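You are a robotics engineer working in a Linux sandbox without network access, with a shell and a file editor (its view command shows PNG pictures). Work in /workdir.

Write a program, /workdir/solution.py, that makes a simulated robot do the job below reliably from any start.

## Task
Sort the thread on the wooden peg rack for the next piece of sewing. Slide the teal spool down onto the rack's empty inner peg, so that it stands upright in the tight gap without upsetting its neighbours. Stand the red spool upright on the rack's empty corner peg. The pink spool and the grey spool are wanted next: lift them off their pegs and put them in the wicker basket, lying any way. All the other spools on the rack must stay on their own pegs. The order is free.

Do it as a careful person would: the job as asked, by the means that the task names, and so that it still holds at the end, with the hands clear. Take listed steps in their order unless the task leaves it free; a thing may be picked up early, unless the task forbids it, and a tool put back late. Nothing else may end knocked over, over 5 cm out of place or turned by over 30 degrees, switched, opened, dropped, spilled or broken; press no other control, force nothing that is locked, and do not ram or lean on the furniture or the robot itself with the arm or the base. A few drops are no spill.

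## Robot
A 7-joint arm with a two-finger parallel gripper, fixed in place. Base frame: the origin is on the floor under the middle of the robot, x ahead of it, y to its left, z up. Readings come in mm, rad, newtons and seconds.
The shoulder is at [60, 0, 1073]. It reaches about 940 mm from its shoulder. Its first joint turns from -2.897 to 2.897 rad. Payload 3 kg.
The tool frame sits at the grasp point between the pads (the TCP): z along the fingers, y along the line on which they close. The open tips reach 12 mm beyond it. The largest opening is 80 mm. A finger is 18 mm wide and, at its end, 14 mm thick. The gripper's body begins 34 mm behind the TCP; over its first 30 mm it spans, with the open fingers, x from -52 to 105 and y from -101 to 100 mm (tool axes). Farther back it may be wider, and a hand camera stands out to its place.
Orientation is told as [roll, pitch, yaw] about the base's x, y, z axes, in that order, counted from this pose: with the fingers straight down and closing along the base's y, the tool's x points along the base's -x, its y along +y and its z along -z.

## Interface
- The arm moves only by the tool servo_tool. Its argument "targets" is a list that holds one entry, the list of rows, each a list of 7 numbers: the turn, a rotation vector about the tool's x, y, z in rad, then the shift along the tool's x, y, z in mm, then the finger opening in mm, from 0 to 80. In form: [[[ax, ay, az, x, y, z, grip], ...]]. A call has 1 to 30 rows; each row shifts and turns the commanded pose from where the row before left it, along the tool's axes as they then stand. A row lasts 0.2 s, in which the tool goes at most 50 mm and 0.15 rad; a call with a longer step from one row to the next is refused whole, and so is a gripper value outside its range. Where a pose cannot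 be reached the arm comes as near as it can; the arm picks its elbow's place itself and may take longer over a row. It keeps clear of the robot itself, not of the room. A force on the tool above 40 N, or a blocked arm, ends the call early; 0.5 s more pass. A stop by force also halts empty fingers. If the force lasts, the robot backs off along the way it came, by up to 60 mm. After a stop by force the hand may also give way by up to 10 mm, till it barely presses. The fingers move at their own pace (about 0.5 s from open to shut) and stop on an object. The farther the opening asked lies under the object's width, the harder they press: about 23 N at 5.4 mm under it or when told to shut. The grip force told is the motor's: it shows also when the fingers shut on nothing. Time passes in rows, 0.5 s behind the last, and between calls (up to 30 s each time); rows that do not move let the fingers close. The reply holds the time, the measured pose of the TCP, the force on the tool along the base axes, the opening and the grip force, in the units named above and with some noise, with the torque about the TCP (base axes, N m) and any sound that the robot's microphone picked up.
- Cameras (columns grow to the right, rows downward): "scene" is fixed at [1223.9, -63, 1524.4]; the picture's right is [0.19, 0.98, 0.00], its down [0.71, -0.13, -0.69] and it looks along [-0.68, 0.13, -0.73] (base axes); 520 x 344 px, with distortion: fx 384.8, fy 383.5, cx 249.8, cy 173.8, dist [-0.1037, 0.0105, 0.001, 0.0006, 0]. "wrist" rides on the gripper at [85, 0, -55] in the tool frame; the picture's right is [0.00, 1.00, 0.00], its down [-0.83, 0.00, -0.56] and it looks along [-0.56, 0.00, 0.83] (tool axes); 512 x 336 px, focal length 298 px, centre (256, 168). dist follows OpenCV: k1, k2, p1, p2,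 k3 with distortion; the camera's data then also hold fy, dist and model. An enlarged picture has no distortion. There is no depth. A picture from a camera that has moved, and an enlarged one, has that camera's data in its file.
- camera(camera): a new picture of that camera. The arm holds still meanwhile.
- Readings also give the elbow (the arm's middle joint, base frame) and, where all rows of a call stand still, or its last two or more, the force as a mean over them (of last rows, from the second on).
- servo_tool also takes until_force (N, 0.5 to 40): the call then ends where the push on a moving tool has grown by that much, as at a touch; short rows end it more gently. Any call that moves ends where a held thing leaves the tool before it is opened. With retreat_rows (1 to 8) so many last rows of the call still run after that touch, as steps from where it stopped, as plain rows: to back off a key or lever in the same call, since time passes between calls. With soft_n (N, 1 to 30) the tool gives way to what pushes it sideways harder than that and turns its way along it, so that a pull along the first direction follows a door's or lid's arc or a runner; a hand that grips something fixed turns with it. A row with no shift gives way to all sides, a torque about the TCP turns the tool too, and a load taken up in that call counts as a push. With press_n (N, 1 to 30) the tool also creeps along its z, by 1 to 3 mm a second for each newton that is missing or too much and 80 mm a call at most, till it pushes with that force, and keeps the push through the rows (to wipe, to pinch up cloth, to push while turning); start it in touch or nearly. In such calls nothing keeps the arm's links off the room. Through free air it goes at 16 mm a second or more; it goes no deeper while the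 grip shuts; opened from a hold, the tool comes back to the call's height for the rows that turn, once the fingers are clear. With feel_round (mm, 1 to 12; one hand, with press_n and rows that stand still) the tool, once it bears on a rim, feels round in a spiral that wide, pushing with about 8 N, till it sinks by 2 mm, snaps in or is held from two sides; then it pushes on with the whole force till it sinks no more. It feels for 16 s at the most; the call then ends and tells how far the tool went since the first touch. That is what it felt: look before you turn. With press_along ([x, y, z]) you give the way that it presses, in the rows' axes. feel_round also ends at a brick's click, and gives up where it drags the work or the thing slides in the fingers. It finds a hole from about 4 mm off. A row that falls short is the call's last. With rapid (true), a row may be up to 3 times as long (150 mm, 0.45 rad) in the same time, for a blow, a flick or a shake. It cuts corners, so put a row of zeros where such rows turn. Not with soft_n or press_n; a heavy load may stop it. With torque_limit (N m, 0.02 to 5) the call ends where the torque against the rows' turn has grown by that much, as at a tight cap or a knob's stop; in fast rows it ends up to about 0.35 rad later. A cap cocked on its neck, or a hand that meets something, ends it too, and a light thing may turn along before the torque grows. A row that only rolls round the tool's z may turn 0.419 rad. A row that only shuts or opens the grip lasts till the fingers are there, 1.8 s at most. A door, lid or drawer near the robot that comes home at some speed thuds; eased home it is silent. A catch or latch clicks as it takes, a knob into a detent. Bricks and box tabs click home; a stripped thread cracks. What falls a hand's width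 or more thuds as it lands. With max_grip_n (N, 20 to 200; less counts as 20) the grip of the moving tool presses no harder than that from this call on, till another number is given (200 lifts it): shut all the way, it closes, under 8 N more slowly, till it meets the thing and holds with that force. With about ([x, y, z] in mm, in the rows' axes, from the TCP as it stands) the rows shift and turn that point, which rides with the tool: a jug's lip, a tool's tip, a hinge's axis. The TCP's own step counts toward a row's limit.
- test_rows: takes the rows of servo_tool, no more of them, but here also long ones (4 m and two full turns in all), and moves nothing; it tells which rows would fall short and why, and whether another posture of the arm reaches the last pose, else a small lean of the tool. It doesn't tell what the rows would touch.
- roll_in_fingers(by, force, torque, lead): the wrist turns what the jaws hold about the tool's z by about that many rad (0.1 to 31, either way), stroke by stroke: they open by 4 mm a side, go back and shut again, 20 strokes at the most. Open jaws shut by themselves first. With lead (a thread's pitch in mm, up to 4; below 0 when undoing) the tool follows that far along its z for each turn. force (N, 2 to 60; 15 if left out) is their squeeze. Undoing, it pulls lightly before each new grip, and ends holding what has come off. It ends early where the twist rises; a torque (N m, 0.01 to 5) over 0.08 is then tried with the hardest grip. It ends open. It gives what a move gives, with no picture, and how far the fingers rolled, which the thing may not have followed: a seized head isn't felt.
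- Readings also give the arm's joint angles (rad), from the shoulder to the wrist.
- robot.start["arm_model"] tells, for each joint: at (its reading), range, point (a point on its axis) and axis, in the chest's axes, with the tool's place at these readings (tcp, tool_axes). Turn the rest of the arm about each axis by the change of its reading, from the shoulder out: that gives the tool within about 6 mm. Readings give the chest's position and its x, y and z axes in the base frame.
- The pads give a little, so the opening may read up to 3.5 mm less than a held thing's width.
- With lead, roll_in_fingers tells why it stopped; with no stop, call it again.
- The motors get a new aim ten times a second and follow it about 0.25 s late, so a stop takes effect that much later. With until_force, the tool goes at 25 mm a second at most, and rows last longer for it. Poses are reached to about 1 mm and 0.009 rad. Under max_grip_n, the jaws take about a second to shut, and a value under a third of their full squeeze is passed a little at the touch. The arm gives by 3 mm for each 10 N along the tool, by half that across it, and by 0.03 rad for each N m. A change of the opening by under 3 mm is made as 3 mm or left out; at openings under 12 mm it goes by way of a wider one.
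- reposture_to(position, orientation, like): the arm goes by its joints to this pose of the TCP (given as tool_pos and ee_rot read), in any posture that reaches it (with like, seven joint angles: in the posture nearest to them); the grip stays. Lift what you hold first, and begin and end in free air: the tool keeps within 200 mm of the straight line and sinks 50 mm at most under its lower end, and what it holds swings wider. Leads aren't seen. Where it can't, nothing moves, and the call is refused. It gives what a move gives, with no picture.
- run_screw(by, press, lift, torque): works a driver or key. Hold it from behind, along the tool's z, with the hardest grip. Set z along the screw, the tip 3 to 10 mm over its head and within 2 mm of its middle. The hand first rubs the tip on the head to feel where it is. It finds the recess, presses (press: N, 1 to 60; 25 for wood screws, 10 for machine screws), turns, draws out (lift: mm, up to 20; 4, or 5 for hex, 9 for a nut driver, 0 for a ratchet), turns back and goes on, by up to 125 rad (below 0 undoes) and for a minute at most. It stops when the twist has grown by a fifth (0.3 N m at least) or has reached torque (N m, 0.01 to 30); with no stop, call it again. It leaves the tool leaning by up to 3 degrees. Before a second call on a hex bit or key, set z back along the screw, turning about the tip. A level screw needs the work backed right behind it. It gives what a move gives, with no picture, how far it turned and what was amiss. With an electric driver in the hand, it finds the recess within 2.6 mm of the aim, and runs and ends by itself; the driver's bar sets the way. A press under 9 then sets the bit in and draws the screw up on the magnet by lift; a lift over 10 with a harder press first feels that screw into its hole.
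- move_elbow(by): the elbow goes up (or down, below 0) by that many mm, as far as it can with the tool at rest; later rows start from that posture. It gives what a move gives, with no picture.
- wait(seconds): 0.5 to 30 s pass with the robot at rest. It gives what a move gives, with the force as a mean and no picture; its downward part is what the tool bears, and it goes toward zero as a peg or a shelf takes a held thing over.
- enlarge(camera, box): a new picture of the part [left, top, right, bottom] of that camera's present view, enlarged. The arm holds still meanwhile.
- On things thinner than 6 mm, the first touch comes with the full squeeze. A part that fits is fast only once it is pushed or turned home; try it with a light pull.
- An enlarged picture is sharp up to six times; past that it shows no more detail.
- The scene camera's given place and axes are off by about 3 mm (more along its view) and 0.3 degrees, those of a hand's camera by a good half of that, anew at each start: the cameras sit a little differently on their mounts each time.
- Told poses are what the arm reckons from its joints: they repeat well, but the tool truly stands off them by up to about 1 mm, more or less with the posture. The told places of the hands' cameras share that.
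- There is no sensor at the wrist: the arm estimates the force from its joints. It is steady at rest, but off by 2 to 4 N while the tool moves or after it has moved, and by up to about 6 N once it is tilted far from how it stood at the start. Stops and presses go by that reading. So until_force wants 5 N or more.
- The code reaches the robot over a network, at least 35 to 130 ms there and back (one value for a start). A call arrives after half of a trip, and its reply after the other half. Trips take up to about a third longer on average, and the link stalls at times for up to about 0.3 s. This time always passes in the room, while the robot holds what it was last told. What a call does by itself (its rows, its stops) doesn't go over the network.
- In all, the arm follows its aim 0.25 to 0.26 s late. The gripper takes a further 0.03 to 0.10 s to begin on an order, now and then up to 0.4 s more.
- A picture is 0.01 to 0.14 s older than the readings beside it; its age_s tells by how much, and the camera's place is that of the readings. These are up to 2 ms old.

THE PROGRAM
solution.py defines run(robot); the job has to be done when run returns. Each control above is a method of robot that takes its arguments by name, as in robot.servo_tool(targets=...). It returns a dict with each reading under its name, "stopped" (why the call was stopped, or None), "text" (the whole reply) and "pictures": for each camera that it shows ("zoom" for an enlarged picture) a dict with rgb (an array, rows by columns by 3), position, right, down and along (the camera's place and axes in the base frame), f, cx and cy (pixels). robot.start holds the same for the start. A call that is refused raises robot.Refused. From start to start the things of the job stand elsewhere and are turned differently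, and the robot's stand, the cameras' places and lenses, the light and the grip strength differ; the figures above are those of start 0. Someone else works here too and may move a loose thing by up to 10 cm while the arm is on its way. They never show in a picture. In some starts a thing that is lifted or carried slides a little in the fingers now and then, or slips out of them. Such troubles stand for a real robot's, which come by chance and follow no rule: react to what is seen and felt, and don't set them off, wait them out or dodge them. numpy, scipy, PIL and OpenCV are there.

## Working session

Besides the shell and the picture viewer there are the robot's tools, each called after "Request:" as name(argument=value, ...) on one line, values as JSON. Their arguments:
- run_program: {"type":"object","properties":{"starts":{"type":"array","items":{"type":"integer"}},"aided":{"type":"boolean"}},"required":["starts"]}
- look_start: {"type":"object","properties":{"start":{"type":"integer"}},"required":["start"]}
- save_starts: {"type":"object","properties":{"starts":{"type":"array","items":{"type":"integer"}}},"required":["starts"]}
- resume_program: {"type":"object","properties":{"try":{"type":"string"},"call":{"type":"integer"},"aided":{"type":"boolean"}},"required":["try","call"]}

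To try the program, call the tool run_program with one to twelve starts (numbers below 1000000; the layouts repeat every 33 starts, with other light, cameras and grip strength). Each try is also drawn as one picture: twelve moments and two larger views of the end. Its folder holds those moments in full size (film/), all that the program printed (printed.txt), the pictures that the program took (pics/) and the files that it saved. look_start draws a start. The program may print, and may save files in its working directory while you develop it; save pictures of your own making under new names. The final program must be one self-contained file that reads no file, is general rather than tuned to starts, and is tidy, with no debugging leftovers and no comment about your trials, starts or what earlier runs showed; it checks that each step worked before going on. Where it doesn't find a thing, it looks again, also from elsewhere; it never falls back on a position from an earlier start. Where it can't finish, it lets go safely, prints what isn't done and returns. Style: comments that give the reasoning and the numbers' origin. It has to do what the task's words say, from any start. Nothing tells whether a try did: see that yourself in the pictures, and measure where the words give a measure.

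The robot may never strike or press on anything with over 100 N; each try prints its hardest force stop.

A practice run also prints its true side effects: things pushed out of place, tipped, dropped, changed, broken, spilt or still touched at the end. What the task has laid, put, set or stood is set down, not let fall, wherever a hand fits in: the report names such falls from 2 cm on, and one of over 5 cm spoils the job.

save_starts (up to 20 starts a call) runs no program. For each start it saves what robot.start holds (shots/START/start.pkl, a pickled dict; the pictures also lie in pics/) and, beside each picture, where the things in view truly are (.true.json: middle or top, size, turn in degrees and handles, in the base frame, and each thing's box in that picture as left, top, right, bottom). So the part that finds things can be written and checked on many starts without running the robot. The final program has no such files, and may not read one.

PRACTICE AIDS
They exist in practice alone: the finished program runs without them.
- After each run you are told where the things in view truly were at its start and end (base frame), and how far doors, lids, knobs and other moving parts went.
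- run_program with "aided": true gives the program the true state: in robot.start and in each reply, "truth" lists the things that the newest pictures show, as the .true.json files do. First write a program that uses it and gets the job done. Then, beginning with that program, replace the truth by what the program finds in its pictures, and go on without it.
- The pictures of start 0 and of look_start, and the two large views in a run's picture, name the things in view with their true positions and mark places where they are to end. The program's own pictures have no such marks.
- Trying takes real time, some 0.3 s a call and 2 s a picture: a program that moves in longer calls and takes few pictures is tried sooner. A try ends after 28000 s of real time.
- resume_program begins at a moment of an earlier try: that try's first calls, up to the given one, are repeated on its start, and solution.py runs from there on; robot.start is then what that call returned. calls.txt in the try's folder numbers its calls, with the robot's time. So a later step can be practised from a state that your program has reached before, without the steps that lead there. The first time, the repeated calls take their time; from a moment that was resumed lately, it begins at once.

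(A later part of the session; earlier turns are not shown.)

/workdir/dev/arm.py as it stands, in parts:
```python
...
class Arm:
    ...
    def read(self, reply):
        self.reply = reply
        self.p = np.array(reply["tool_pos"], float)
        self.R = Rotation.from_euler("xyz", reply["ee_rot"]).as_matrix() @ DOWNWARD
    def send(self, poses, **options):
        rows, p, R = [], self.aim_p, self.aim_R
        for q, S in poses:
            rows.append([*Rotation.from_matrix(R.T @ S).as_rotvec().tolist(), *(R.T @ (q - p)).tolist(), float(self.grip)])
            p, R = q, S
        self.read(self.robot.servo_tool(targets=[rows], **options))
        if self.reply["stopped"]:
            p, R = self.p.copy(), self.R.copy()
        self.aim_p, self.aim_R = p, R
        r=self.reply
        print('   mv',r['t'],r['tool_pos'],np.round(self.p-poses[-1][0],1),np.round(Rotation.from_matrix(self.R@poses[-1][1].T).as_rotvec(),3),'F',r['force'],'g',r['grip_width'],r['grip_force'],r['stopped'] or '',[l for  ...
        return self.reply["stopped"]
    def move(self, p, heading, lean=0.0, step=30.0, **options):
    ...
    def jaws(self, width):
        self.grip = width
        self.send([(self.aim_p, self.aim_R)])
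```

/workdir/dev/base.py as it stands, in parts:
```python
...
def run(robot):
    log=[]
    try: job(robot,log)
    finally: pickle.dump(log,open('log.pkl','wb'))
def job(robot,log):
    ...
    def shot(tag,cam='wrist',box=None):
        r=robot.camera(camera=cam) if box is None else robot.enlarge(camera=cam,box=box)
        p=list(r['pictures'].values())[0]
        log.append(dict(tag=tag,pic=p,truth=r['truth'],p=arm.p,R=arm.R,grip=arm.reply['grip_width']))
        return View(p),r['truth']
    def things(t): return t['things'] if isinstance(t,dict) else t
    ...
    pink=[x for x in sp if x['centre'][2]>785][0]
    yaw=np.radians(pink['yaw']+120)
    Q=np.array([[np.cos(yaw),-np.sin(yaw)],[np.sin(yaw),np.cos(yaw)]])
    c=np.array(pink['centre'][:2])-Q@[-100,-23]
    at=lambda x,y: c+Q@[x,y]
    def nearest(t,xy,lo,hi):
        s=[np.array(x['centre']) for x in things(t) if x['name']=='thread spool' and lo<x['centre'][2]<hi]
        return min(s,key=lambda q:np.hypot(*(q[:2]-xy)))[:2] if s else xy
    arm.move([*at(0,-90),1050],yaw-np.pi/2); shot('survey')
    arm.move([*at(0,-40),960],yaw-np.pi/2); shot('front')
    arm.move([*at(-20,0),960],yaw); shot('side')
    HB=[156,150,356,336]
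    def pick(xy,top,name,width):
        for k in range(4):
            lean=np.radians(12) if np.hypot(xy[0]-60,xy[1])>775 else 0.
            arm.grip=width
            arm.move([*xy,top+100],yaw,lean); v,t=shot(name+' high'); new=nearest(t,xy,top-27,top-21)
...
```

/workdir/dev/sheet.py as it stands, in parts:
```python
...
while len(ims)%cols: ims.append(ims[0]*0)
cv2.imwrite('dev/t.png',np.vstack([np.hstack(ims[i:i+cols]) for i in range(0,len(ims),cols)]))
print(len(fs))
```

Request:
run_program(starts=[3,0,1,2], aided=true)

```text
start 3: the program ran to its end; ended at 104 s after 99 calls; force stops 0; side effects: none; picture: runs/007_start3/film.png
truly, at the start (base frame, mm): thread spool middle [426.0, 414.0, 774.0], turned -6.0 degrees; front free rack peg top [430.0, 517.0, 764.0], turned 0.0 degrees; thread spool middle [365.0, 425.0, 774.0], turned -13.0 degrees; back free rack peg top [310.0, 563.0, 764.0], turned 0.0 degrees; thread spool middle [310.0, 517.0, 788.0], turned -120.0 degrees; sewing basket middle [20.0, 480.0, 800.0], turned 0.0 degrees; thread spool middle [510.0, 517.0, 788.0], turned 80.0 degrees; thread spool middle [390.0, 517.0, 788.0], turned -40.0 degrees; thread spool middle [470.0, 517.0, 788.0], turned 40.0 degrees; thread spool middle [40.0, 465.0, 782.0], turned -43.0 degrees; thread spool middle [350.0, 517.0, 788.0], turned -80.0 degrees; thread spool middle [350.0, 563.0, 788.0], turned 40.0 degrees; thread spool middle [-30.0, 492.0, 782.0], turned -90.0 degrees; thread spool middle [390.0, 563.0, 788.0], turned 80.0 degrees; tailors chalk middle [134.0, 658.0, 753.0], turned 25.0 degrees; thread spool middle [430.0, 563.0, 788.0], turned 120.0 degrees
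truly, at the end (base frame, mm): thread spool middle [431.0, 519.0, 788.0], turned -6.0 degrees; front free rack peg top [430.0, 518.0, 764.0], turned 0.0 degrees; thread spool middle [310.0, 564.0, 788.0], turned -27.0 degrees; back free rack peg top [310.0, 564.0, 764.0], turned 0.0 degrees; thread spool middle [46.0, 519.0, 782.0], turned 157.0 degrees; sewing basket middle [20.0, 480.0, 800.0], turned 0.0 degrees; thread spool middle [-9.0, 440.0, 782.0], turned 154.0 degrees; thread spool middle [390.0, 518.0, 788.0], turned -40.0 degrees; thread spool middle [470.0, 518.0, 788.0], turned 40.0 degrees; thread spool middle [40.0, 465.0, 782.0], turned -43.0 degrees; thread spool middle [-30.0, 492.0, 782.0], turned -90.0 degrees; stubby screwdriver middle [-160.0, 638.0, 766.0], turned 172.0 degrees; tailors chalk middle [134.0, 658.0, 753.0], turned 25.0 degrees; lint brush middle [-156.0, 690.0, 753.0], turned 14.0 degrees; empty bobbin middle [24.0, 784.0, 760.0], turned 124.0 degrees; empty bobbin middle [-14.0, 787.0, 760.0], turned 93.0 degrees
3 [310.2, 517.6, 808.2] [ 0.2 -0.4  0.2] [-0.002 -0.     0.001] F [1.2, 0.5, 0.7] g 22.0 22.0  []
   mv 62.2 [310.0, 517.0, 889.9] [ 0.  -1.  -0.1] [-0.002 -0.     0.001] F [0.7, 1.1, -2.5] g 22.0 22.1  []
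   mv 63.3 [309.8, 516.8, 940.7] [-0.2 -0.2  0.7] [-0.002 -0.     0.001] F [0.8, 0.4, -2.3] g 22.0 21.6  []
   mv 67.0 [44.9, 517.9, 1050.4] [-0.1 -0.1  0.4] [-0.002 -0.001  0.007] F [2.1, -0.8, -1.3] g 22.0 21.8  []
   mv 68.5 [45.5, 518.1, 941.2] [0.5 0.1 1.2] [-0.    -0.002 -0.002] F [1.0, 0.6, -1.2] g 22.0 21.7  []
   mv 69.8 [45.4, 518.5, 875.0] [0.4 0.5 0. ] [-0.    -0.002 -0.002] F [0.4, -0.4, -0.1] g 22.0 21.9  []
   mv 73.8 [45.4, 518.1, 805.9] [ 0.4  0.1 10.9] [-0.002 -0.002 -0.002] F [1.6, 1.0, 0.2] g 22.0 21.9 stopped in row 17: the force on the tool changed by as much as was asked; the commanded pose now lies on the row's line, as far along as the tool got []
   mv 74.9 [45.4, 518.1, 805.8] [ 0.   0.  -0.1] [0. 0. 0.] F [1.6, 1.7, -1.7] g 33.8 0.0  []
   mv 77.3 [45.5, 517.4, 939.5] [ 0.5 -0.6 -0.5] [-0.    -0.002 -0.002] F [-0.2, 1.1, -0.9] g 33.8 0.1  []
   mv 81.2 [510.5, 517.5, 910.3] [ 0.5  0.5 -1.7] [0.002 0.004 0.   ] F [0.3, 0.5, -0.1] g 31.0 0.1  []
   mv 82.5 [510.4, 518.3, 845.1] [ 0.4  0.3 -1.9] [ 0.004  0.002 -0.002] F [0.2, 1.4, -2.1] g 31.0 0.1  []
   mv 84.7 [510.3, 518.4, 806.0] [ 0.3  0.4 -2. ] [ 0.004  0.002 -0.002] F [1.1, 1.1, -1.1] g 31.0 0.2  []
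   mv 85.7 [510.3, 518.3, 806.2] [ 0.3  0.3 -1.8] [ 0.003 -0.    -0.002] F [1.1, 0.6, -0.6] g 22.9 22.2  []
   mv 87.6 [509.4, 518.4, 888.1] [-0.6  0.4 -1.9] [ 0.003  0.002 -0.002] F [0.2, 0.4, -2.1] g 22.9 22.0  []
   mv 88.6 [510.7, 516.7, 938.5] [ 0.7 -0.3 -1.5] [ 0.003  0.002 -0.002] F [1.1, 0.5, -0.8] g 22.9 21.9  []
   mv 93.0 [-9.4, 439.3, 1048.6] [ 0.6 -0.7 -1.4] [ 0.004 -0.    -0.001] F [2.1, 0.0, -1.7] g 22.3 22.1  []
   mv 94.4 [-10.0, 440.0, 938.3] [ 0.   0.  -1.7] [0.002 0.002 0.002] F [1.2, 1.7, -0.8] g 22.3 22.5  []
   mv 95.8 [-10.1, 439.8, 873.3] [-0.1 -0.2 -1.7] [-0.     0.002  0.002] F [1.0, 1.1, -2.4] g 22.3 22.3  []
   mv 99.9 [-9.7, 440.6, 800.9] [0.3 0.6 5.9] [-0.     0.002  0.002] F [1.5, 0.3, -0.6] g 22.3 21.9 stopped in row 17: the force on the tool changed by as much as was asked; the commanded pose now lies on the row's line, as far along as the tool got []
   mv 101.0 [-9.7, 440.6, 800.9] [0. 0. 0.] [0. 0. 0.] F [1.6, 0.4, -0.7] g 34.1 0.1  []
   mv 103.5 [-9.7, 438.5, 940.0] [ 0.3 -1.5  0. ] [-0.     0.004  0.002] F [0.7, 1.4, -1.9] g 34.1 0.1  []

start 0: the program ran to its end; ended at 129 s after 125 calls; force stops 0; side effects: thread teal tipped; picture: runs/007_start0/film.png
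truly, at the start (base frame, mm): thread spool middle [838.0, -157.0, 774.0], turned -85.0 degrees; front free rack peg top [776.0, 97.0, 764.0], turned -45.0 degrees; thread spool middle [595.0, 182.0, 774.0], turned 101.0 degrees; thread spool middle [691.0, 182.0, 788.0], turned -165.0 degrees; sewing basket middle [354.0, 431.0, 800.0], turned 123.0 degrees; thread spool middle [832.0, 41.0, 788.0], turned 35.0 degrees; thread spool middle [747.0, 125.0, 788.0], turned -85.0 degrees; thread spool middle [804.0, 69.0, 788.0], turned -5.0 degrees
truly, at the end (base frame, mm): thread spool middle [843.0, -114.0, 761.0], turned 3.0 degrees; front free rack peg top [775.0, 97.0, 764.0], turned -45.0 degrees; thread spool middle [775.0, 96.0, 788.0], turned 101.0 degrees; thread spool middle [400.0, 431.0, 782.0], turned 102.0 degrees; sewing basket middle [354.0, 431.0, 800.0], turned 123.0 degrees; thread spool middle [480.0, 298.0, 774.0], turned 83.0 degrees; thread spool middle [747.0, 125.0, 788.0], turned -85.0 degrees; thread spool middle [804.0, 69.0, 788.0], turned -5.0 degrees; thread spool middle [356.0, 456.0, 782.0], turned 80.0 degrees; thread spool middle [371.0, 382.0, 782.0], turned 33.0 degrees; stubby screwdriver middle [444.0, 600.0, 766.0], turned 127.0 degrees; lint brush middle [483.0, 634.0, 753.0], turned -31.0 degrees; tailors chalk middle [666.0, 407.0, 753.0], turned -20.0 degrees; straight stitch foot middle [578.0, 671.0, 756.0], turned -56.0 degrees; accessory tray middle [544.0, 707.0, 756.0], turned -42.0 degrees; blind hem foot middle [558.0, 697.0, 756.0], turned -41.0 degrees
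hing left the tool; the commanded pose is now the measured one []
LOST at lift pink
   mv 85.7 [691.2, 181.4, 911.5] [ 0.2 -0.6 -0.5] [ 0.002  0.002 -0.001] F [-1.7, -1.1, -0.4] g 32.0 0.1  []
   mv 87.0 [690.8, 181.7, 846.6] [-0.2  0.7 -0.4] [ 0.001  0.004 -0.001] F [-1.6, -1.8, 0.8] g 32.0 0.0  []
   mv 89.4 [691.1, 181.3, 807.2] [ 0.1  0.3 -0.8] [ 0.002  0.002 -0.001] F [-1.6, -2.1, 0.6] g 32.0 0.0  []
   mv 90.4 [691.2, 181.5, 808.0] [0.2 0.5 0. ] [ 0.002  0.002 -0.001] F [-1.7, -0.9, 0.8] g 21.9 23.2  []
   mv 92.4 [691.3, 181.0, 890.0] [0.3 0.  0. ] [ 0.001  0.004 -0.001] F [0.0, -3.1, -0.9] g 21.9 23.4  []
   mv 93.5 [690.7, 182.7, 939.9] [-0.3  0.7 -0.1] [ 0.001  0.004 -0.   ] F [-1.8, -0.9, -0.5] g 21.9 22.6  []
   mv 97.5 [399.4, 431.3, 1049.1] [-0.1  0.6 -0.9] [0.    0.004 0.002] F [-1.3, -1.8, -0.9] g 21.9 23.0  []
   mv 99.1 [399.1, 431.8, 939.4] [-0.4  1.1 -0.6] [0.001 0.003 0.002] F [-1.0, -1.7, -0.3] g 21.9 23.4  []
   mv 100.6 [399.3, 431.6, 874.4] [-0.2  0.9 -0.6] [0.001 0.003 0.   ] F [0.9, -0.3, 0.4] g 21.9 22.6  []
   mv 104.7 [399.6, 431.5, 801.8] [0.1 0.8 6.8] [0.001 0.003 0.   ] F [-1.4, -1.1, 0.5] g 21.9 22.9 stopped in row 17: the force on the tool changed by as much as was asked; the commanded pose now lies on the row's line, as far along as the tool got []
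   mv 105.9 [399.6, 431.5, 801.8] [0. 0. 0.] [0. 0. 0.] F [-1.5, -1.2, -0.1] g 33.9 0.2  []
   mv 108.5 [399.1, 429.8, 939.9] [-0.4 -0.9 -0.1] [0.001 0.003 0.   ] F [0.1, -1.9, -0.2] g 33.9 0.0  []
   mv 113.6 [831.3, 39.6, 913.8] [-1.1 -1.   1.8] [ 0.    -0.003  0.002] F [-1.5, -1.5, 0.9] g 30.9 0.1  []
   mv 115.0 [831.2, 40.6, 847.8] [-0.8 -0.4  0.8] [-0.001 -0.001 -0.   ] F [-1.0, -1.8, 0.2] g 30.9 0.1  []
   mv 117.3 [831.5, 40.3, 809.1] [-0.5 -0.7  1.1] [-0.    -0.003 -0.   ] F [0.3, -0.6, 0.5] g 30.9 0.0  []
   mv 118.3 [831.5, 40.3, 809.1] [-0.5 -0.7  1.1] [-0.    -0.003 -0.   ] F [0.1, -0.7, 0.8] g 23.0 23.2  []
   mv 120.3 [830.9, 40.8, 891.3] [-1.1 -0.2  1.3] [-0.001 -0.001 -0.   ] F [-0.3, -0.8, -0.4] g 23.0 23.4  []
   mv 121.5 [831.5, 39.8, 941.2] [-0.9 -0.8  1.2] [-0.001 -0.001 -0.   ] F [-1.7, -2.6, -1.2] g 23.0 22.8  []
   mv 125.8 [450.6, 323.7, 1019.4] [ 146.5 -110.7  -30.6] [-0.001 -0.003 -0.378] F [-0.8, -2.0, 1.0] g 0.0 18.0 stopped in row 17: the held thing left the tool; the commanded pose is now the measured one ['heard: thud']
   mv 128.0 [303.9, 434.0, 940.2] [-0.2 -0.4  0.2] [-0.001 -0.003 -0.005] F [-0.8, -1.9, -0.8] g 0.0 18.3  []
LOST carry grey

start 1: the program ran to its end; ended at 98 s after 89 calls; force stops 0; side effects: none; picture: runs/007_start1/film.png
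truly, at the start (base frame, mm): thread spool middle [784.0, -108.0, 774.0], turned -164.0 degrees; front free rack peg top [740.0, 62.0, 764.0], turned -45.0 degrees; thread spool middle [518.0, 124.0, 774.0], turned -73.0 degrees; back free rack peg top [688.0, 179.0, 764.0], turned -45.0 degrees; thread spool middle [655.0, 147.0, 788.0], turned -165.0 degrees; sewing basket middle [295.0, 376.0, 800.0], turned -40.0 degrees; thread spool middle [797.0, 5.0, 788.0], turned 35.0 degrees; thread spool middle [712.0, 90.0, 788.0], turned -85.0 degrees; thread spool middle [769.0, 34.0, 788.0], turned -5.0 degrees; thread spool middle [300.0, 351.0, 782.0], turned -83.0 degrees; thread spool middle [264.0, 417.0, 782.0], turned -130.0 degrees
truly, at the end (base frame, mm): thread spool middle [738.0, 60.0, 788.0], turned -164.0 degrees; front free rack peg top [738.0, 60.0, 764.0], turned -46.0 degrees; thread spool middle [687.0, 178.0, 788.0], turned -70.0 degrees; back free rack peg top [687.0, 178.0, 764.0], turned -46.0 degrees; thread spool middle [337.0, 388.0, 782.0], turned 112.0 degrees; sewing basket middle [295.0, 376.0, 800.0], turned -40.0 degrees; thread spool middle [245.0, 364.0, 782.0], turned 127.0 degrees; thread spool middle [711.0, 89.0, 788.0], turned -85.0 degrees; thread spool middle [766.0, 31.0, 788.0], turned -5.0 degrees; thread spool middle [300.0, 351.0, 782.0], turned -83.0 degrees; thread spool middle [264.0, 417.0, 782.0], turned -130.0 degrees; stubby screwdriver middle [408.0, 564.0, 766.0], turned 127.0 degrees; tailors chalk middle [630.0, 371.0, 753.0], turned -20.0 degrees
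 807.6] [-0.4  0.2 -0.4] [ 0.004 -0.001  0.002] F [0.9, 0.9, 0.0] g 22.2 43.9  []
   mv 55.4 [654.3, 145.6, 889.6] [-0.7 -0.4 -0.4] [0.003 0.    0.002] F [-1.0, 0.5, -0.2] g 22.2 44.0  []
   mv 56.5 [653.9, 146.8, 938.9] [-1.1 -0.2 -1.1] [0.003 0.    0.002] F [-2.9, 0.1, -0.6] g 22.2 44.1  []
   mv 59.9 [337.3, 388.2, 1050.5] [-1.3 -0.8  0.5] [-0.003 -0.004  0.003] F [0.2, 0.6, -1.0] g 22.2 43.9  []
   mv 61.3 [338.0, 388.8, 940.7] [-0.6 -0.2  0.7] [-0.001 -0.004  0.005] F [-0.4, 0.5, 0.3] g 22.2 44.5  []
   mv 62.6 [337.8, 388.6, 875.8] [-0.8 -0.4  0.8] [-0.001 -0.004  0.005] F [-0.6, 0.6, 0.4] g 22.2 43.4  []
   mv 66.6 [338.1, 389.2, 801.4] [-0.5  0.2  6.4] [-0.003 -0.003  0.005] F [-1.5, 0.1, 1.7] g 22.2 43.9 stopped in row 17: the force on the tool changed by as much as was asked; the commanded pose now lies on the row's line, as far along as the tool got []
   mv 67.7 [337.6, 388.8, 801.5] [-0.5 -0.4  0.1] [0. 0. 0.] F [-0.9, -0.2, 0.4] g 34.2 0.0  []
   mv 70.2 [337.9, 388.3, 940.6] [-0.7 -0.7  0.6] [ 0.004  0.    -0.002] F [-1.8, -0.6, 0.4] g 34.2 0.1  []
   mv 74.8 [794.5, 3.8, 910.0] [-1.9 -1.8 -2. ] [ 0.001  0.006 -0.001] F [-1.7, -0.4, -0.5] g 31.2 0.1  []
   mv 76.0 [794.9, 2.7, 844.6] [-2.1 -2.3 -2.4] [-0.001  0.005 -0.005] F [-1.8, 0.9, 1.8] g 31.2 0.1  []
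   mv 78.2 [795.0, 2.6, 806.1] [-2.  -2.4 -1.9] [ 0.001  0.004 -0.005] F [-1.5, -0.6, -0.3] g 31.2 0.0  []
   mv 79.2 [794.9, 2.6, 806.0] [-2.1 -2.4 -2. ] [ 0.001  0.004 -0.005] F [-1.9, -0.4, -0.2] g 22.8 43.9  []
   mv 81.0 [794.8, 2.2, 887.5] [-2.2 -2.8 -2.5] [-0.001  0.005 -0.005] F [-1.6, 0.7, -0.3] g 22.8 43.9  []
   mv 82.2 [794.3, 2.5, 938.0] [-2.1 -3.1 -2. ] [-0.001  0.005 -0.005] F [-2.3, -1.0, 0.8] g 22.8 44.1  []
   mv 87.4 [245.7, 363.2, 1050.5] [-0.6 -1.4  0.5] [ 0.    -0.003 -0.005] F [-2.0, 0.3, -0.3] g 22.8 43.6  []
   mv 88.8 [245.0, 364.3, 940.3] [-1.3 -0.3  0.3] [ 0.002 -0.001 -0.007] F [0.1, -0.6, -0.2] g 22.8 43.6  []
   mv 90.1 [245.5, 364.2, 875.2] [-0.8 -0.4  0.2] [ 0.002 -0.001 -0.007] F [-2.5, 0.7, 1.0] g 22.8 44.4  []
   mv 94.2 [245.6, 364.7, 799.8] [-0.7  0.1  4.8] [ 0.002 -0.001 -0.007] F [-1.9, -0.3, 2.1] g 22.8 43.7 stopped in row 17: the force on the tool changed by as much as was asked; the commanded pose now lies on the row's line, as far along as the tool got []
   mv 95.3 [245.6, 364.7, 799.8] [0. 0. 0.] [0. 0. 0.] F [-2.3, -0.2, 1.9] g 33.9 0.1  []
   mv 97.8 [247.0, 363.9, 939.4] [ 0.7 -0.7 -0.6] [0.005 0.008 0.002] F [-1.5, 0.1, 0.6] g 33.9 0.0  []

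start 2: the program ran to its end; ended at 99 s after 89 calls; force stops 0; side effects: none; picture: runs/007_start2/film.png
truly, at the start (base frame, mm): thread spool middle [592.0, -8.0, 774.0], turned -17.0 degrees; front free rack peg top [670.0, 62.0, 764.0], turned -45.0 degrees; thread spool middle [658.0, -102.0, 774.0], turned 70.0 degrees; back free rack peg top [617.0, 179.0, 764.0], turned -45.0 degrees; thread spool middle [585.0, 147.0, 788.0], turned -165.0 degrees; sewing basket middle [353.0, 325.0, 800.0], turned -45.0 degrees; thread spool middle [726.0, 5.0, 788.0], turned 35.0 degrees; thread spool middle [641.0, 90.0, 788.0], turned -85.0 degrees; thread spool middle [698.0, 34.0, 788.0], turned -5.0 degrees; thread spool middle [327.0, 369.0, 782.0], turned -135.0 degrees; thread spool middle [357.0, 301.0, 782.0], turned -88.0 degrees; stubby screwdriver middle [338.0, 564.0, 766.0], turned 127.0 degrees; tailors chalk middle [560.0, 371.0, 753.0], turned -20.0 degrees; lint brush middle [377.0, 598.0, 753.0], turned -31.0 degrees; empty bobbin middle [546.0, 566.0, 760.0], turned 48.0 degrees; empty bobbin middle [571.0, 538.0, 760.0], turned 79.0 degrees
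truly, at the end (base frame, mm): thread spool middle [671.0, 62.0, 788.0], turned -21.0 degrees; front free rack peg top [670.0, 62.0, 764.0], turned -45.0 degrees; thread spool middle [618.0, 179.0, 788.0], turned 69.0 degrees; back free rack peg top [618.0, 180.0, 764.0], turned -45.0 degrees; thread spool middle [397.0, 335.0, 782.0], turned 107.0 degrees; sewing basket middle [353.0, 325.0, 800.0], turned -45.0 degrees; thread spool middle [303.0, 319.0, 782.0], turned 125.0 degrees; thread spool middle [642.0, 91.0, 788.0], turned -85.0 degrees; thread spool middle [699.0, 34.0, 788.0], turned -5.0 degrees; thread spool middle [327.0, 369.0, 782.0], turned -135.0 degrees; thread spool middle [357.0, 301.0, 782.0], turned -88.0 degrees; tailors chalk middle [560.0, 371.0, 753.0], turned -20.0 degrees; thread spool middle [614.0, 119.0, 788.0], turned -125.0 degrees; thread spool middle [646.0, 151.0, 788.0], turned -5.0 degrees; speed pedal middle [714.0, 318.0, 779.0], turned to -0.0 degrees (shut 0.0, open 8.0); thread spool middle [674.0, 123.0, 788.0], turned 35.0 degrees
truly, parts that move: speed pedal turns from 0 (shut) to 8 (open) degrees: -0 at the start, -0 to -0 on the way, -0 at the end
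mv 54.4 [584.3, 147.4, 807.6] [-0.7  0.4 -0.4] [-0.003  0.    -0.005] F [-0.4, 0.5, 0.5] g 22.3 26.2  []
   mv 56.3 [584.2, 147.3, 889.8] [-0.8  0.3 -0.2] [-0.004  0.001 -0.005] F [-0.9, 0.9, 0.4] g 22.3 25.7  []
   mv 57.5 [583.9, 147.9, 939.9] [-1.1  0.9 -0.1] [-0.004  0.001 -0.003] F [-2.0, 0.7, 0.7] g 22.3 26.2  []
   mv 61.0 [398.1, 335.7, 1050.5] [0.6 1.5 0.5] [-0.005  0.002  0.004] F [0.1, 0.7, 0.1] g 22.3 26.4  []
   mv 62.5 [398.2, 335.1, 939.7] [ 0.7  0.9 -0.3] [-0.005  0.002 -0.005] F [0.5, 0.1, 1.8] g 22.3 26.3  []
   mv 63.9 [398.0, 334.8, 874.8] [ 0.5  0.6 -0.2] [-0.005  0.002 -0.005] F [-0.2, 0.5, 1.2] g 22.3 25.7  []
   mv 68.0 [398.3, 335.5, 801.5] [0.8 1.3 6.5] [-0.005  0.002 -0.005] F [0.6, -0.4, -0.1] g 22.3 26.5 stopped in row 17: the force on the tool changed by as much as was asked; the commanded pose now lies on the row's line, as far along as the tool got []
   mv 69.3 [398.0, 335.0, 801.4] [-0.3 -0.5 -0.1] [0. 0. 0.] F [0.9, -0.4, -0.6] g 34.2 0.0  []
   mv 71.9 [396.4, 333.1, 939.3] [-1.1 -1.1 -0.7] [ 0.005 -0.002  0.004] F [-0.8, 0.8, 0.6] g 34.2 0.0  []
   mv 75.8 [726.2, 5.9, 910.2] [-0.2  0.3 -1.8] [0.006 0.001 0.002] F [-0.1, 0.8, -0.1] g 31.3 0.1  []
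   mv 77.1 [726.5, 5.7, 845.1] [-0.5 -0.3 -1.9] [ 0.005 -0.002 -0.004] F [-0.7, 0.0, 0.4] g 31.3 0.0  []
   mv 79.4 [726.6, 6.4, 805.8] [-0.4  0.4 -2.2] [ 0.004 -0.001 -0.004] F [-0.4, 0.9, 0.9] g 31.3 0.1  []
   mv 80.4 [726.5, 6.5, 805.7] [-0.5  0.5 -2.3] [ 0.004 -0.001 -0.004] F [-0.6, 1.1, 0.9] g 23.4 25.9  []
   mv 82.3 [725.9, 6.1, 887.4] [-1.1  0.1 -2.6] [ 0.004 -0.001 -0.004] F [0.7, 0.5, -0.5] g 23.4 25.9  []
   mv 83.5 [725.5, 6.1, 937.5] [-0.9  0.5 -2.5] [ 0.005 -0.001 -0.004] F [1.4, 0.8, 0.5] g 23.4 26.3  []
   mv 87.8 [302.1, 317.0, 1047.9] [-1.4 -0.9 -2.1] [ 0.007 -0.    -0.002] F [0.1, 0.7, 0.0] g 23.4 26.0  []
   mv 89.3 [302.0, 317.8, 938.6] [-1.5 -0.1 -1.4] [ 0.006 -0.001 -0.003] F [0.5, 0.3, 1.9] g 23.4 26.2  []
   mv 90.7 [302.1, 317.9, 873.3] [-1.4 -0.  -1.7] [ 0.006 -0.001 -0.003] F [0.3, 1.3, 1.8] g 23.4 25.5  []
   mv 94.8 [302.7, 318.0, 799.3] [-0.8  0.1  4.3] [ 0.006 -0.001 -0.003] F [0.2, 1.1, 1.5] g 23.4 26.3 stopped in row 17: the force on the tool changed by as much as was asked; the commanded pose now lies on the row's line, as far along as the tool got []
   mv 95.9 [302.7, 318.0, 799.3] [0. 0. 0.] [0. 0. 0.] F [0.2, 1.1, 1.6] g 34.2 0.1  []
   mv 98.5 [303.1, 317.9, 940.8] [-0.4 -0.   0.8] [0.001 0.001 0.005] F [-0.7, -0.7, 1.0] g 34.2 0.0  []
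```

```bash
cd /workdir; for s in 0 3 1 2; do echo == $s; grep -n -E "LOST|MISS|MOVED|left the tool|heard|^\[" runs/007_start$s/printed.txt | cut -c1-170; done; echo; sed -n 4,42p runs/007_start0/printed.txt | sed -E 's/\] \[.*\] F/] F/' | cut -c1-110
```

```text
== 0
8:   mv 19.2 [838.2, -156.3, 854.2] [  0.2   0.7 -35.8] [-0.    -0.005  0.   ] F [-1.2, -1.9, -0.3] g 0.0 15.4 stopped in row 5: the held thing left the tool; the command
9:LOST at lift teal
11:MOVED [ 838. -157.] [595. 182.]
26:LOST at lift red
32:LOST at lift red
38:LOST at lift red
44:LOST at lift red
49:   mv 84.3 [690.8, 181.4, 867.9] [ -0.2  -0.6 -22.1] [ 0.002  0.002 -0.001] F [-1.7, -2.9, 0.4] g 0.0 18.2 stopped in row 5: the held thing left the tool; the commande
50:LOST at lift pink
69:   mv 125.8 [450.6, 323.7, 1019.4] [ 146.5 -110.7  -30.6] [-0.001 -0.003 -0.378] F [-0.8, -2.0, 1.0] g 0.0 18.0 stopped in row 17: the held thing left the tool; the co
71:LOST carry grey
== 3
28:   mv 54.6 [309.5, 516.8, 858.7] [ -0.5  -0.2 -31.3] [-0.003  0.002  0.001] F [1.7, -0.5, -1.4] g 0.0 16.2 stopped in row 4: the held thing left the tool; the commande
29:LOST at lift pink
== 1
== 2

   mv 11.7 [838.8, -155.7, 898.4] F [-2.8, -1.9, -0.2] g 50.0 0.1  []
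   mv 13.8 [837.9, -156.6, 833.2] F [-2.3, -1.1, 0.8] g 50.0 0.0  []
   mv 16.1 [838.2, -156.9, 795.1] F [-1.8, -1.7, 2.0] g 50.0 0.1  []
   mv 17.7 [838.1, -156.9, 795.0] F [-1.9, -1.6, 1.9] g 23.4 23.8  []
   mv 19.2 [838.2, -156.3, 854.2] F [-1.2, -1.9, -0.3] g 0.0 15.4 stopped in row 5: the held thing left the to
LOST at lift teal
   mv 20.5 [838.1, -156.9, 897.8] F [-1.3, -2.5, -0.5] g 49.6 0.1  []
MOVED [ 838. -157.] [595. 182.]
   mv 24.2 [594.8, 181.1, 834.7] F [-1.1, -2.3, 0.0] g 49.6 0.2  []
   mv 26.6 [594.7, 182.0, 795.2] F [-1.2, -0.7, 1.1] g 49.6 0.0  []
   mv 27.6 [594.5, 181.6, 795.2] F [-0.9, -2.3, 0.8] g 23.0 23.1  []
   mv 29.8 [594.0, 181.7, 890.7] F [-1.8, -2.3, 0.0] g 23.0 22.8  []
   mv 32.1 [775.8, 97.0, 886.3] F [-0.9, -2.1, 0.9] g 23.0 23.0  []
   mv 34.1 [775.8, 97.2, 852.8] F [-1.9, -1.2, 1.5] g 23.0 22.7  []
   mv 38.4 [775.9, 97.0, 809.0] F [-1.2, -1.8, 1.6] g 23.0 23.0 stopped in row 17: the force on the tool chang
   mv 39.9 [775.2, 96.7, 808.6] F [-0.7, -2.4, 0.8] g 32.0 0.0  []
   mv 41.7 [774.8, 96.3, 889.3] F [-1.1, -2.7, 0.4] g 32.0 0.0  []
   mv 43.9 [594.8, 181.6, 897.6] F [-0.5, -1.6, 0.6] g 50.0 0.1  []
   mv 45.4 [594.2, 181.7, 832.0] F [-1.0, -1.2, -0.4] g 50.0 0.0  []
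   mv 47.7 [595.1, 181.9, 792.9] F [-1.2, -2.0, 0.7] g 50.0 0.0  []
   mv 48.9 [595.0, 181.9, 793.0] F [-1.2, -2.0, 1.1] g 0.0 17.6  []
   mv 51.1 [594.3, 181.6, 889.6] F [-1.3, -1.3, 0.9] g 0.0 17.4  []
LOST at lift red
   mv 52.2 [594.2, 182.1, 897.3] F [-2.0, -1.8, -0.2] g 50.5 0.0  []
   mv 53.6 [594.3, 182.1, 832.0] F [-1.0, -0.9, 1.2] g 50.5 0.1  []
   mv 55.9 [595.2, 182.1, 792.7] F [-0.7, -2.0, 0.1] g 50.5 0.1  []
   mv 57.1 [595.1, 182.0, 792.8] F [-0.8, -2.0, 0.4] g 0.0 18.2  []
   mv 59.3 [594.3, 181.6, 889.0] F [-0.4, -0.5, 0.0] g 0.0 18.5  []
LOST at lift red
   mv 60.4 [594.6, 181.8, 897.3] F [-0.1, -1.9, 1.2] g 49.8 0.1  []
   mv 61.8 [595.2, 182.1, 831.9] F [-0.4, -0.2, 0.1] g 49.8 0.0  []
   mv 64.1 [594.5, 182.2, 793.1] F [0.3, -2.2, 0.9] g 49.8 0.1  []
   mv 65.3 [594.5, 182.0, 793.2] F [0.3, -2.2, 0.8] g 0.0 17.1  []
   mv 67.5 [594.4, 181.6, 888.5] F [-1.6, -1.5, 0.4] g 0.0 17.0  []
LOST at lift red
   mv 69.1 [594.6, 182.0, 896.8] F [1.6, -3.0, 0.2] g 49.4 0.1  []
   mv 70.5 [595.0, 181.7, 831.6] F [-2.0, -2.3, 1.0] g 49.4 0.2  []
   mv 72.8 [594.7, 181.8, 791.6] F [-1.9, -1.4, 1.3] g 49.4 0.0  []
   mv 74.0 [594.7, 181.8, 791.8] F [-1.9, -1.4, 1.3] g 0.0 18.5  []
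```

View /workdir/runs/007_start0/film.png

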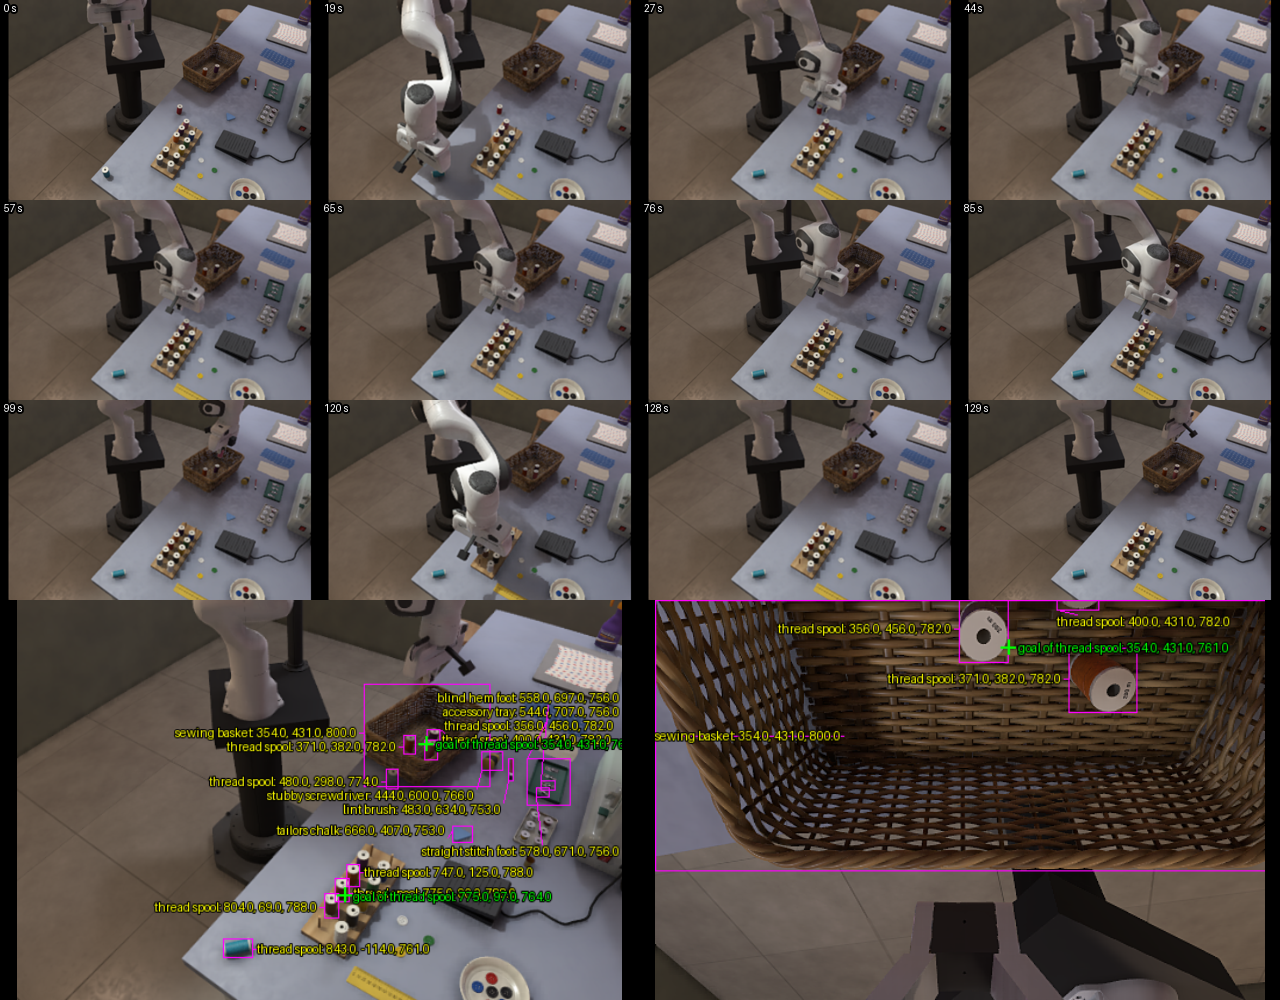

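```bash
cd /workdir; cat > dev/show.py <<'E'
import pickle,sys,cv2,numpy as np,re
# usage: show.py cols scale regex run...
cols=int(sys.argv[1]); sc=float(sys.argv[2]); pat=sys.argv[3]
ims=[]
for run in sys.argv[4:]:
    for i,e in enumerate(pickle.load(open(f'runs/{run}/log.pkl','rb'))):
        if 'pic' in e and re.search(pat,'%d:%s'%(i,e['tag'])):
            im=e['pic']['rgb'][:,:,::-1]
            k=min(520/im.shape[1],344/im.shape[0]); im=cv2.resize(im,None,fx=k,fy=k,interpolation=cv2.INTER_AREA)
            o=np.zeros((346,522,3),np.uint8); o[:im.shape[0],:im.shape[1]]=im[:346,:522]
            o=cv2.resize(o,None,fx=sc,fy=sc,interpolation=cv2.INTER_AREA)
            cv2.putText(o,'%s %d %s'%(run[-3:],i,e['tag']),(3,14),0,0.45,(0,255,255),1); ims.append(o)
print(len(ims))
while len(ims)%cols: ims.append(ims[0]*0)
cv2.imwrite('dev/t.png',np.vstack([np.hstack(ims[i:i+cols]) for i in range(0,len(ims),cols)]))
E
python3 dev/show.py 4 0.75 'survey|front|side|teal (gripped|hover|near|down)|red (hover|after)|pink (gripped|basket)' 007_start3
```

```text
16
```

View /workdir/dev/t.png

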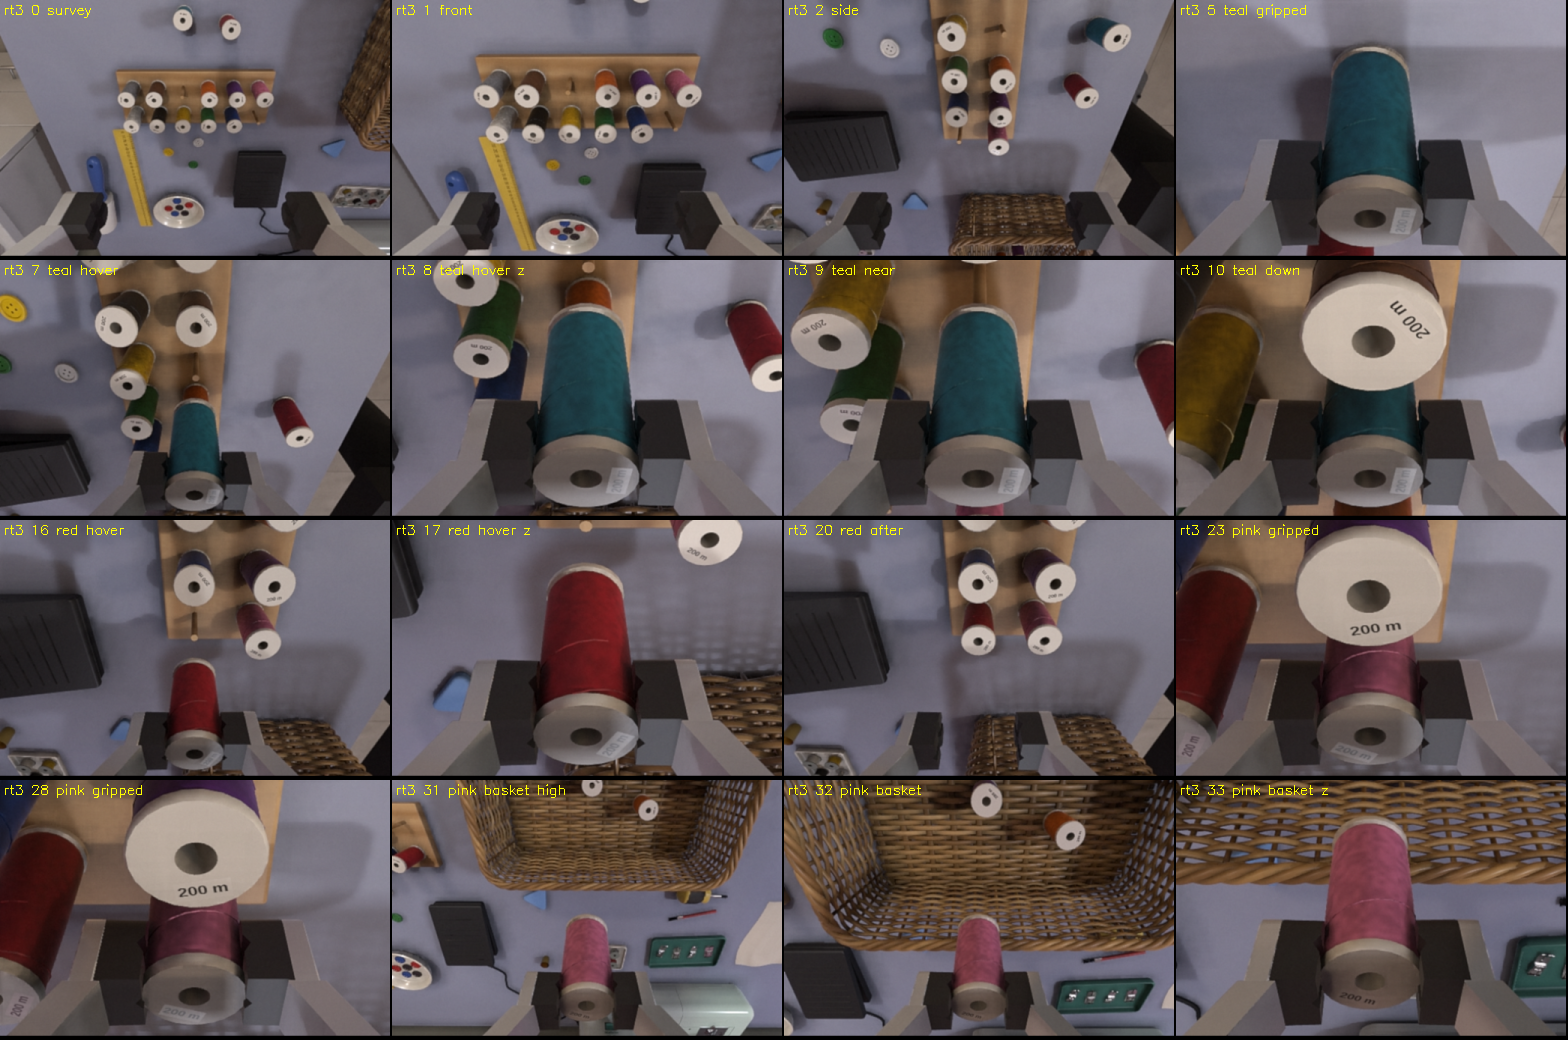

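```bash
cd /workdir; python3 - <<'E'
s=open('dev/arm.py').read()
s=s.replace("print('   mv'","note('   mv'")
s="NOTES=[]\ndef note(*a): NOTES.append(' '.join(map(str,a)))\n"+s
open('dev/arm.py','w').write(s)
b=open('dev/base.py').read()
b=b.replace("finally: pickle.dump(log,open('log.pkl','wb'))","finally: pickle.dump(log,open('log.pkl','wb')); open('notes.txt','w').write('\\n'.join(NOTES))")
open('dev/base.py','w').write(b)
i=b.index("    arm.move([*at(0,-90),1050]")
b=b[:i]+'''    HB=[156,130,356,336]
    D=22
    for n,xy in enumerate(loose):
        lean=np.radians(12) if np.hypot(xy[0]-60,xy[1])>775 else 0.
        res=[]
        for k in range(3):
            arm.grip=50
            arm.move([*xy,920],yaw,lean); v,t=shot('high')
            s=[np.array(x['centre']) for x in things(t) if x['name']=='thread spool' and x['centre'][2]<778]
            q=min(s,key=lambda q:np.hypot(*(q[:2]-xy)))
            if q[2]<770: res.append('lying %s'%q); break
            xy=q[:2]
            arm.move([*xy,830],yaw,lean)
            arm.move([*xy,798-D],yaw,lean,step=6,until_force=8)
            arm.jaws(0); shot('gripped',box=HB)
            if arm.reply['grip_width']<15: res.append('missed'); continue
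            arm.move([*xy,870],yaw,lean,step=15); shot('lifted',box=HB)
            if arm.reply['grip_width']<15: res.append('LOST lift %.0f'%arm.p[2]); continue
            far=xy+(at(0,-120)-xy)/np.linalg.norm(at(0,-120)-xy)*120
            arm.move([*far,870],yaw,lean); arm.move([*xy,870],yaw,lean); shot('carried',box=HB)
            if arm.reply['grip_width']<15: res.append('LOST carry'); shot('lost','scene'); continue
            arm.move([*xy,810],yaw,lean,step=15)
            arm.move([*xy,765],yaw,lean,step=5,until_force=6); res.append('slid %.1f'%(arm.p[2]-798+D))
            arm.jaws(50)
        print(n,res,arm.reply['grip_force'])
        arm.move([*arm.p[:2],920],yaw,lean)
'''
open('dev/exp.py','w').write(b)
E
cat dev/vis.py dev/arm.py dev/exp.py > solution.py
```

```text
(no output)
```

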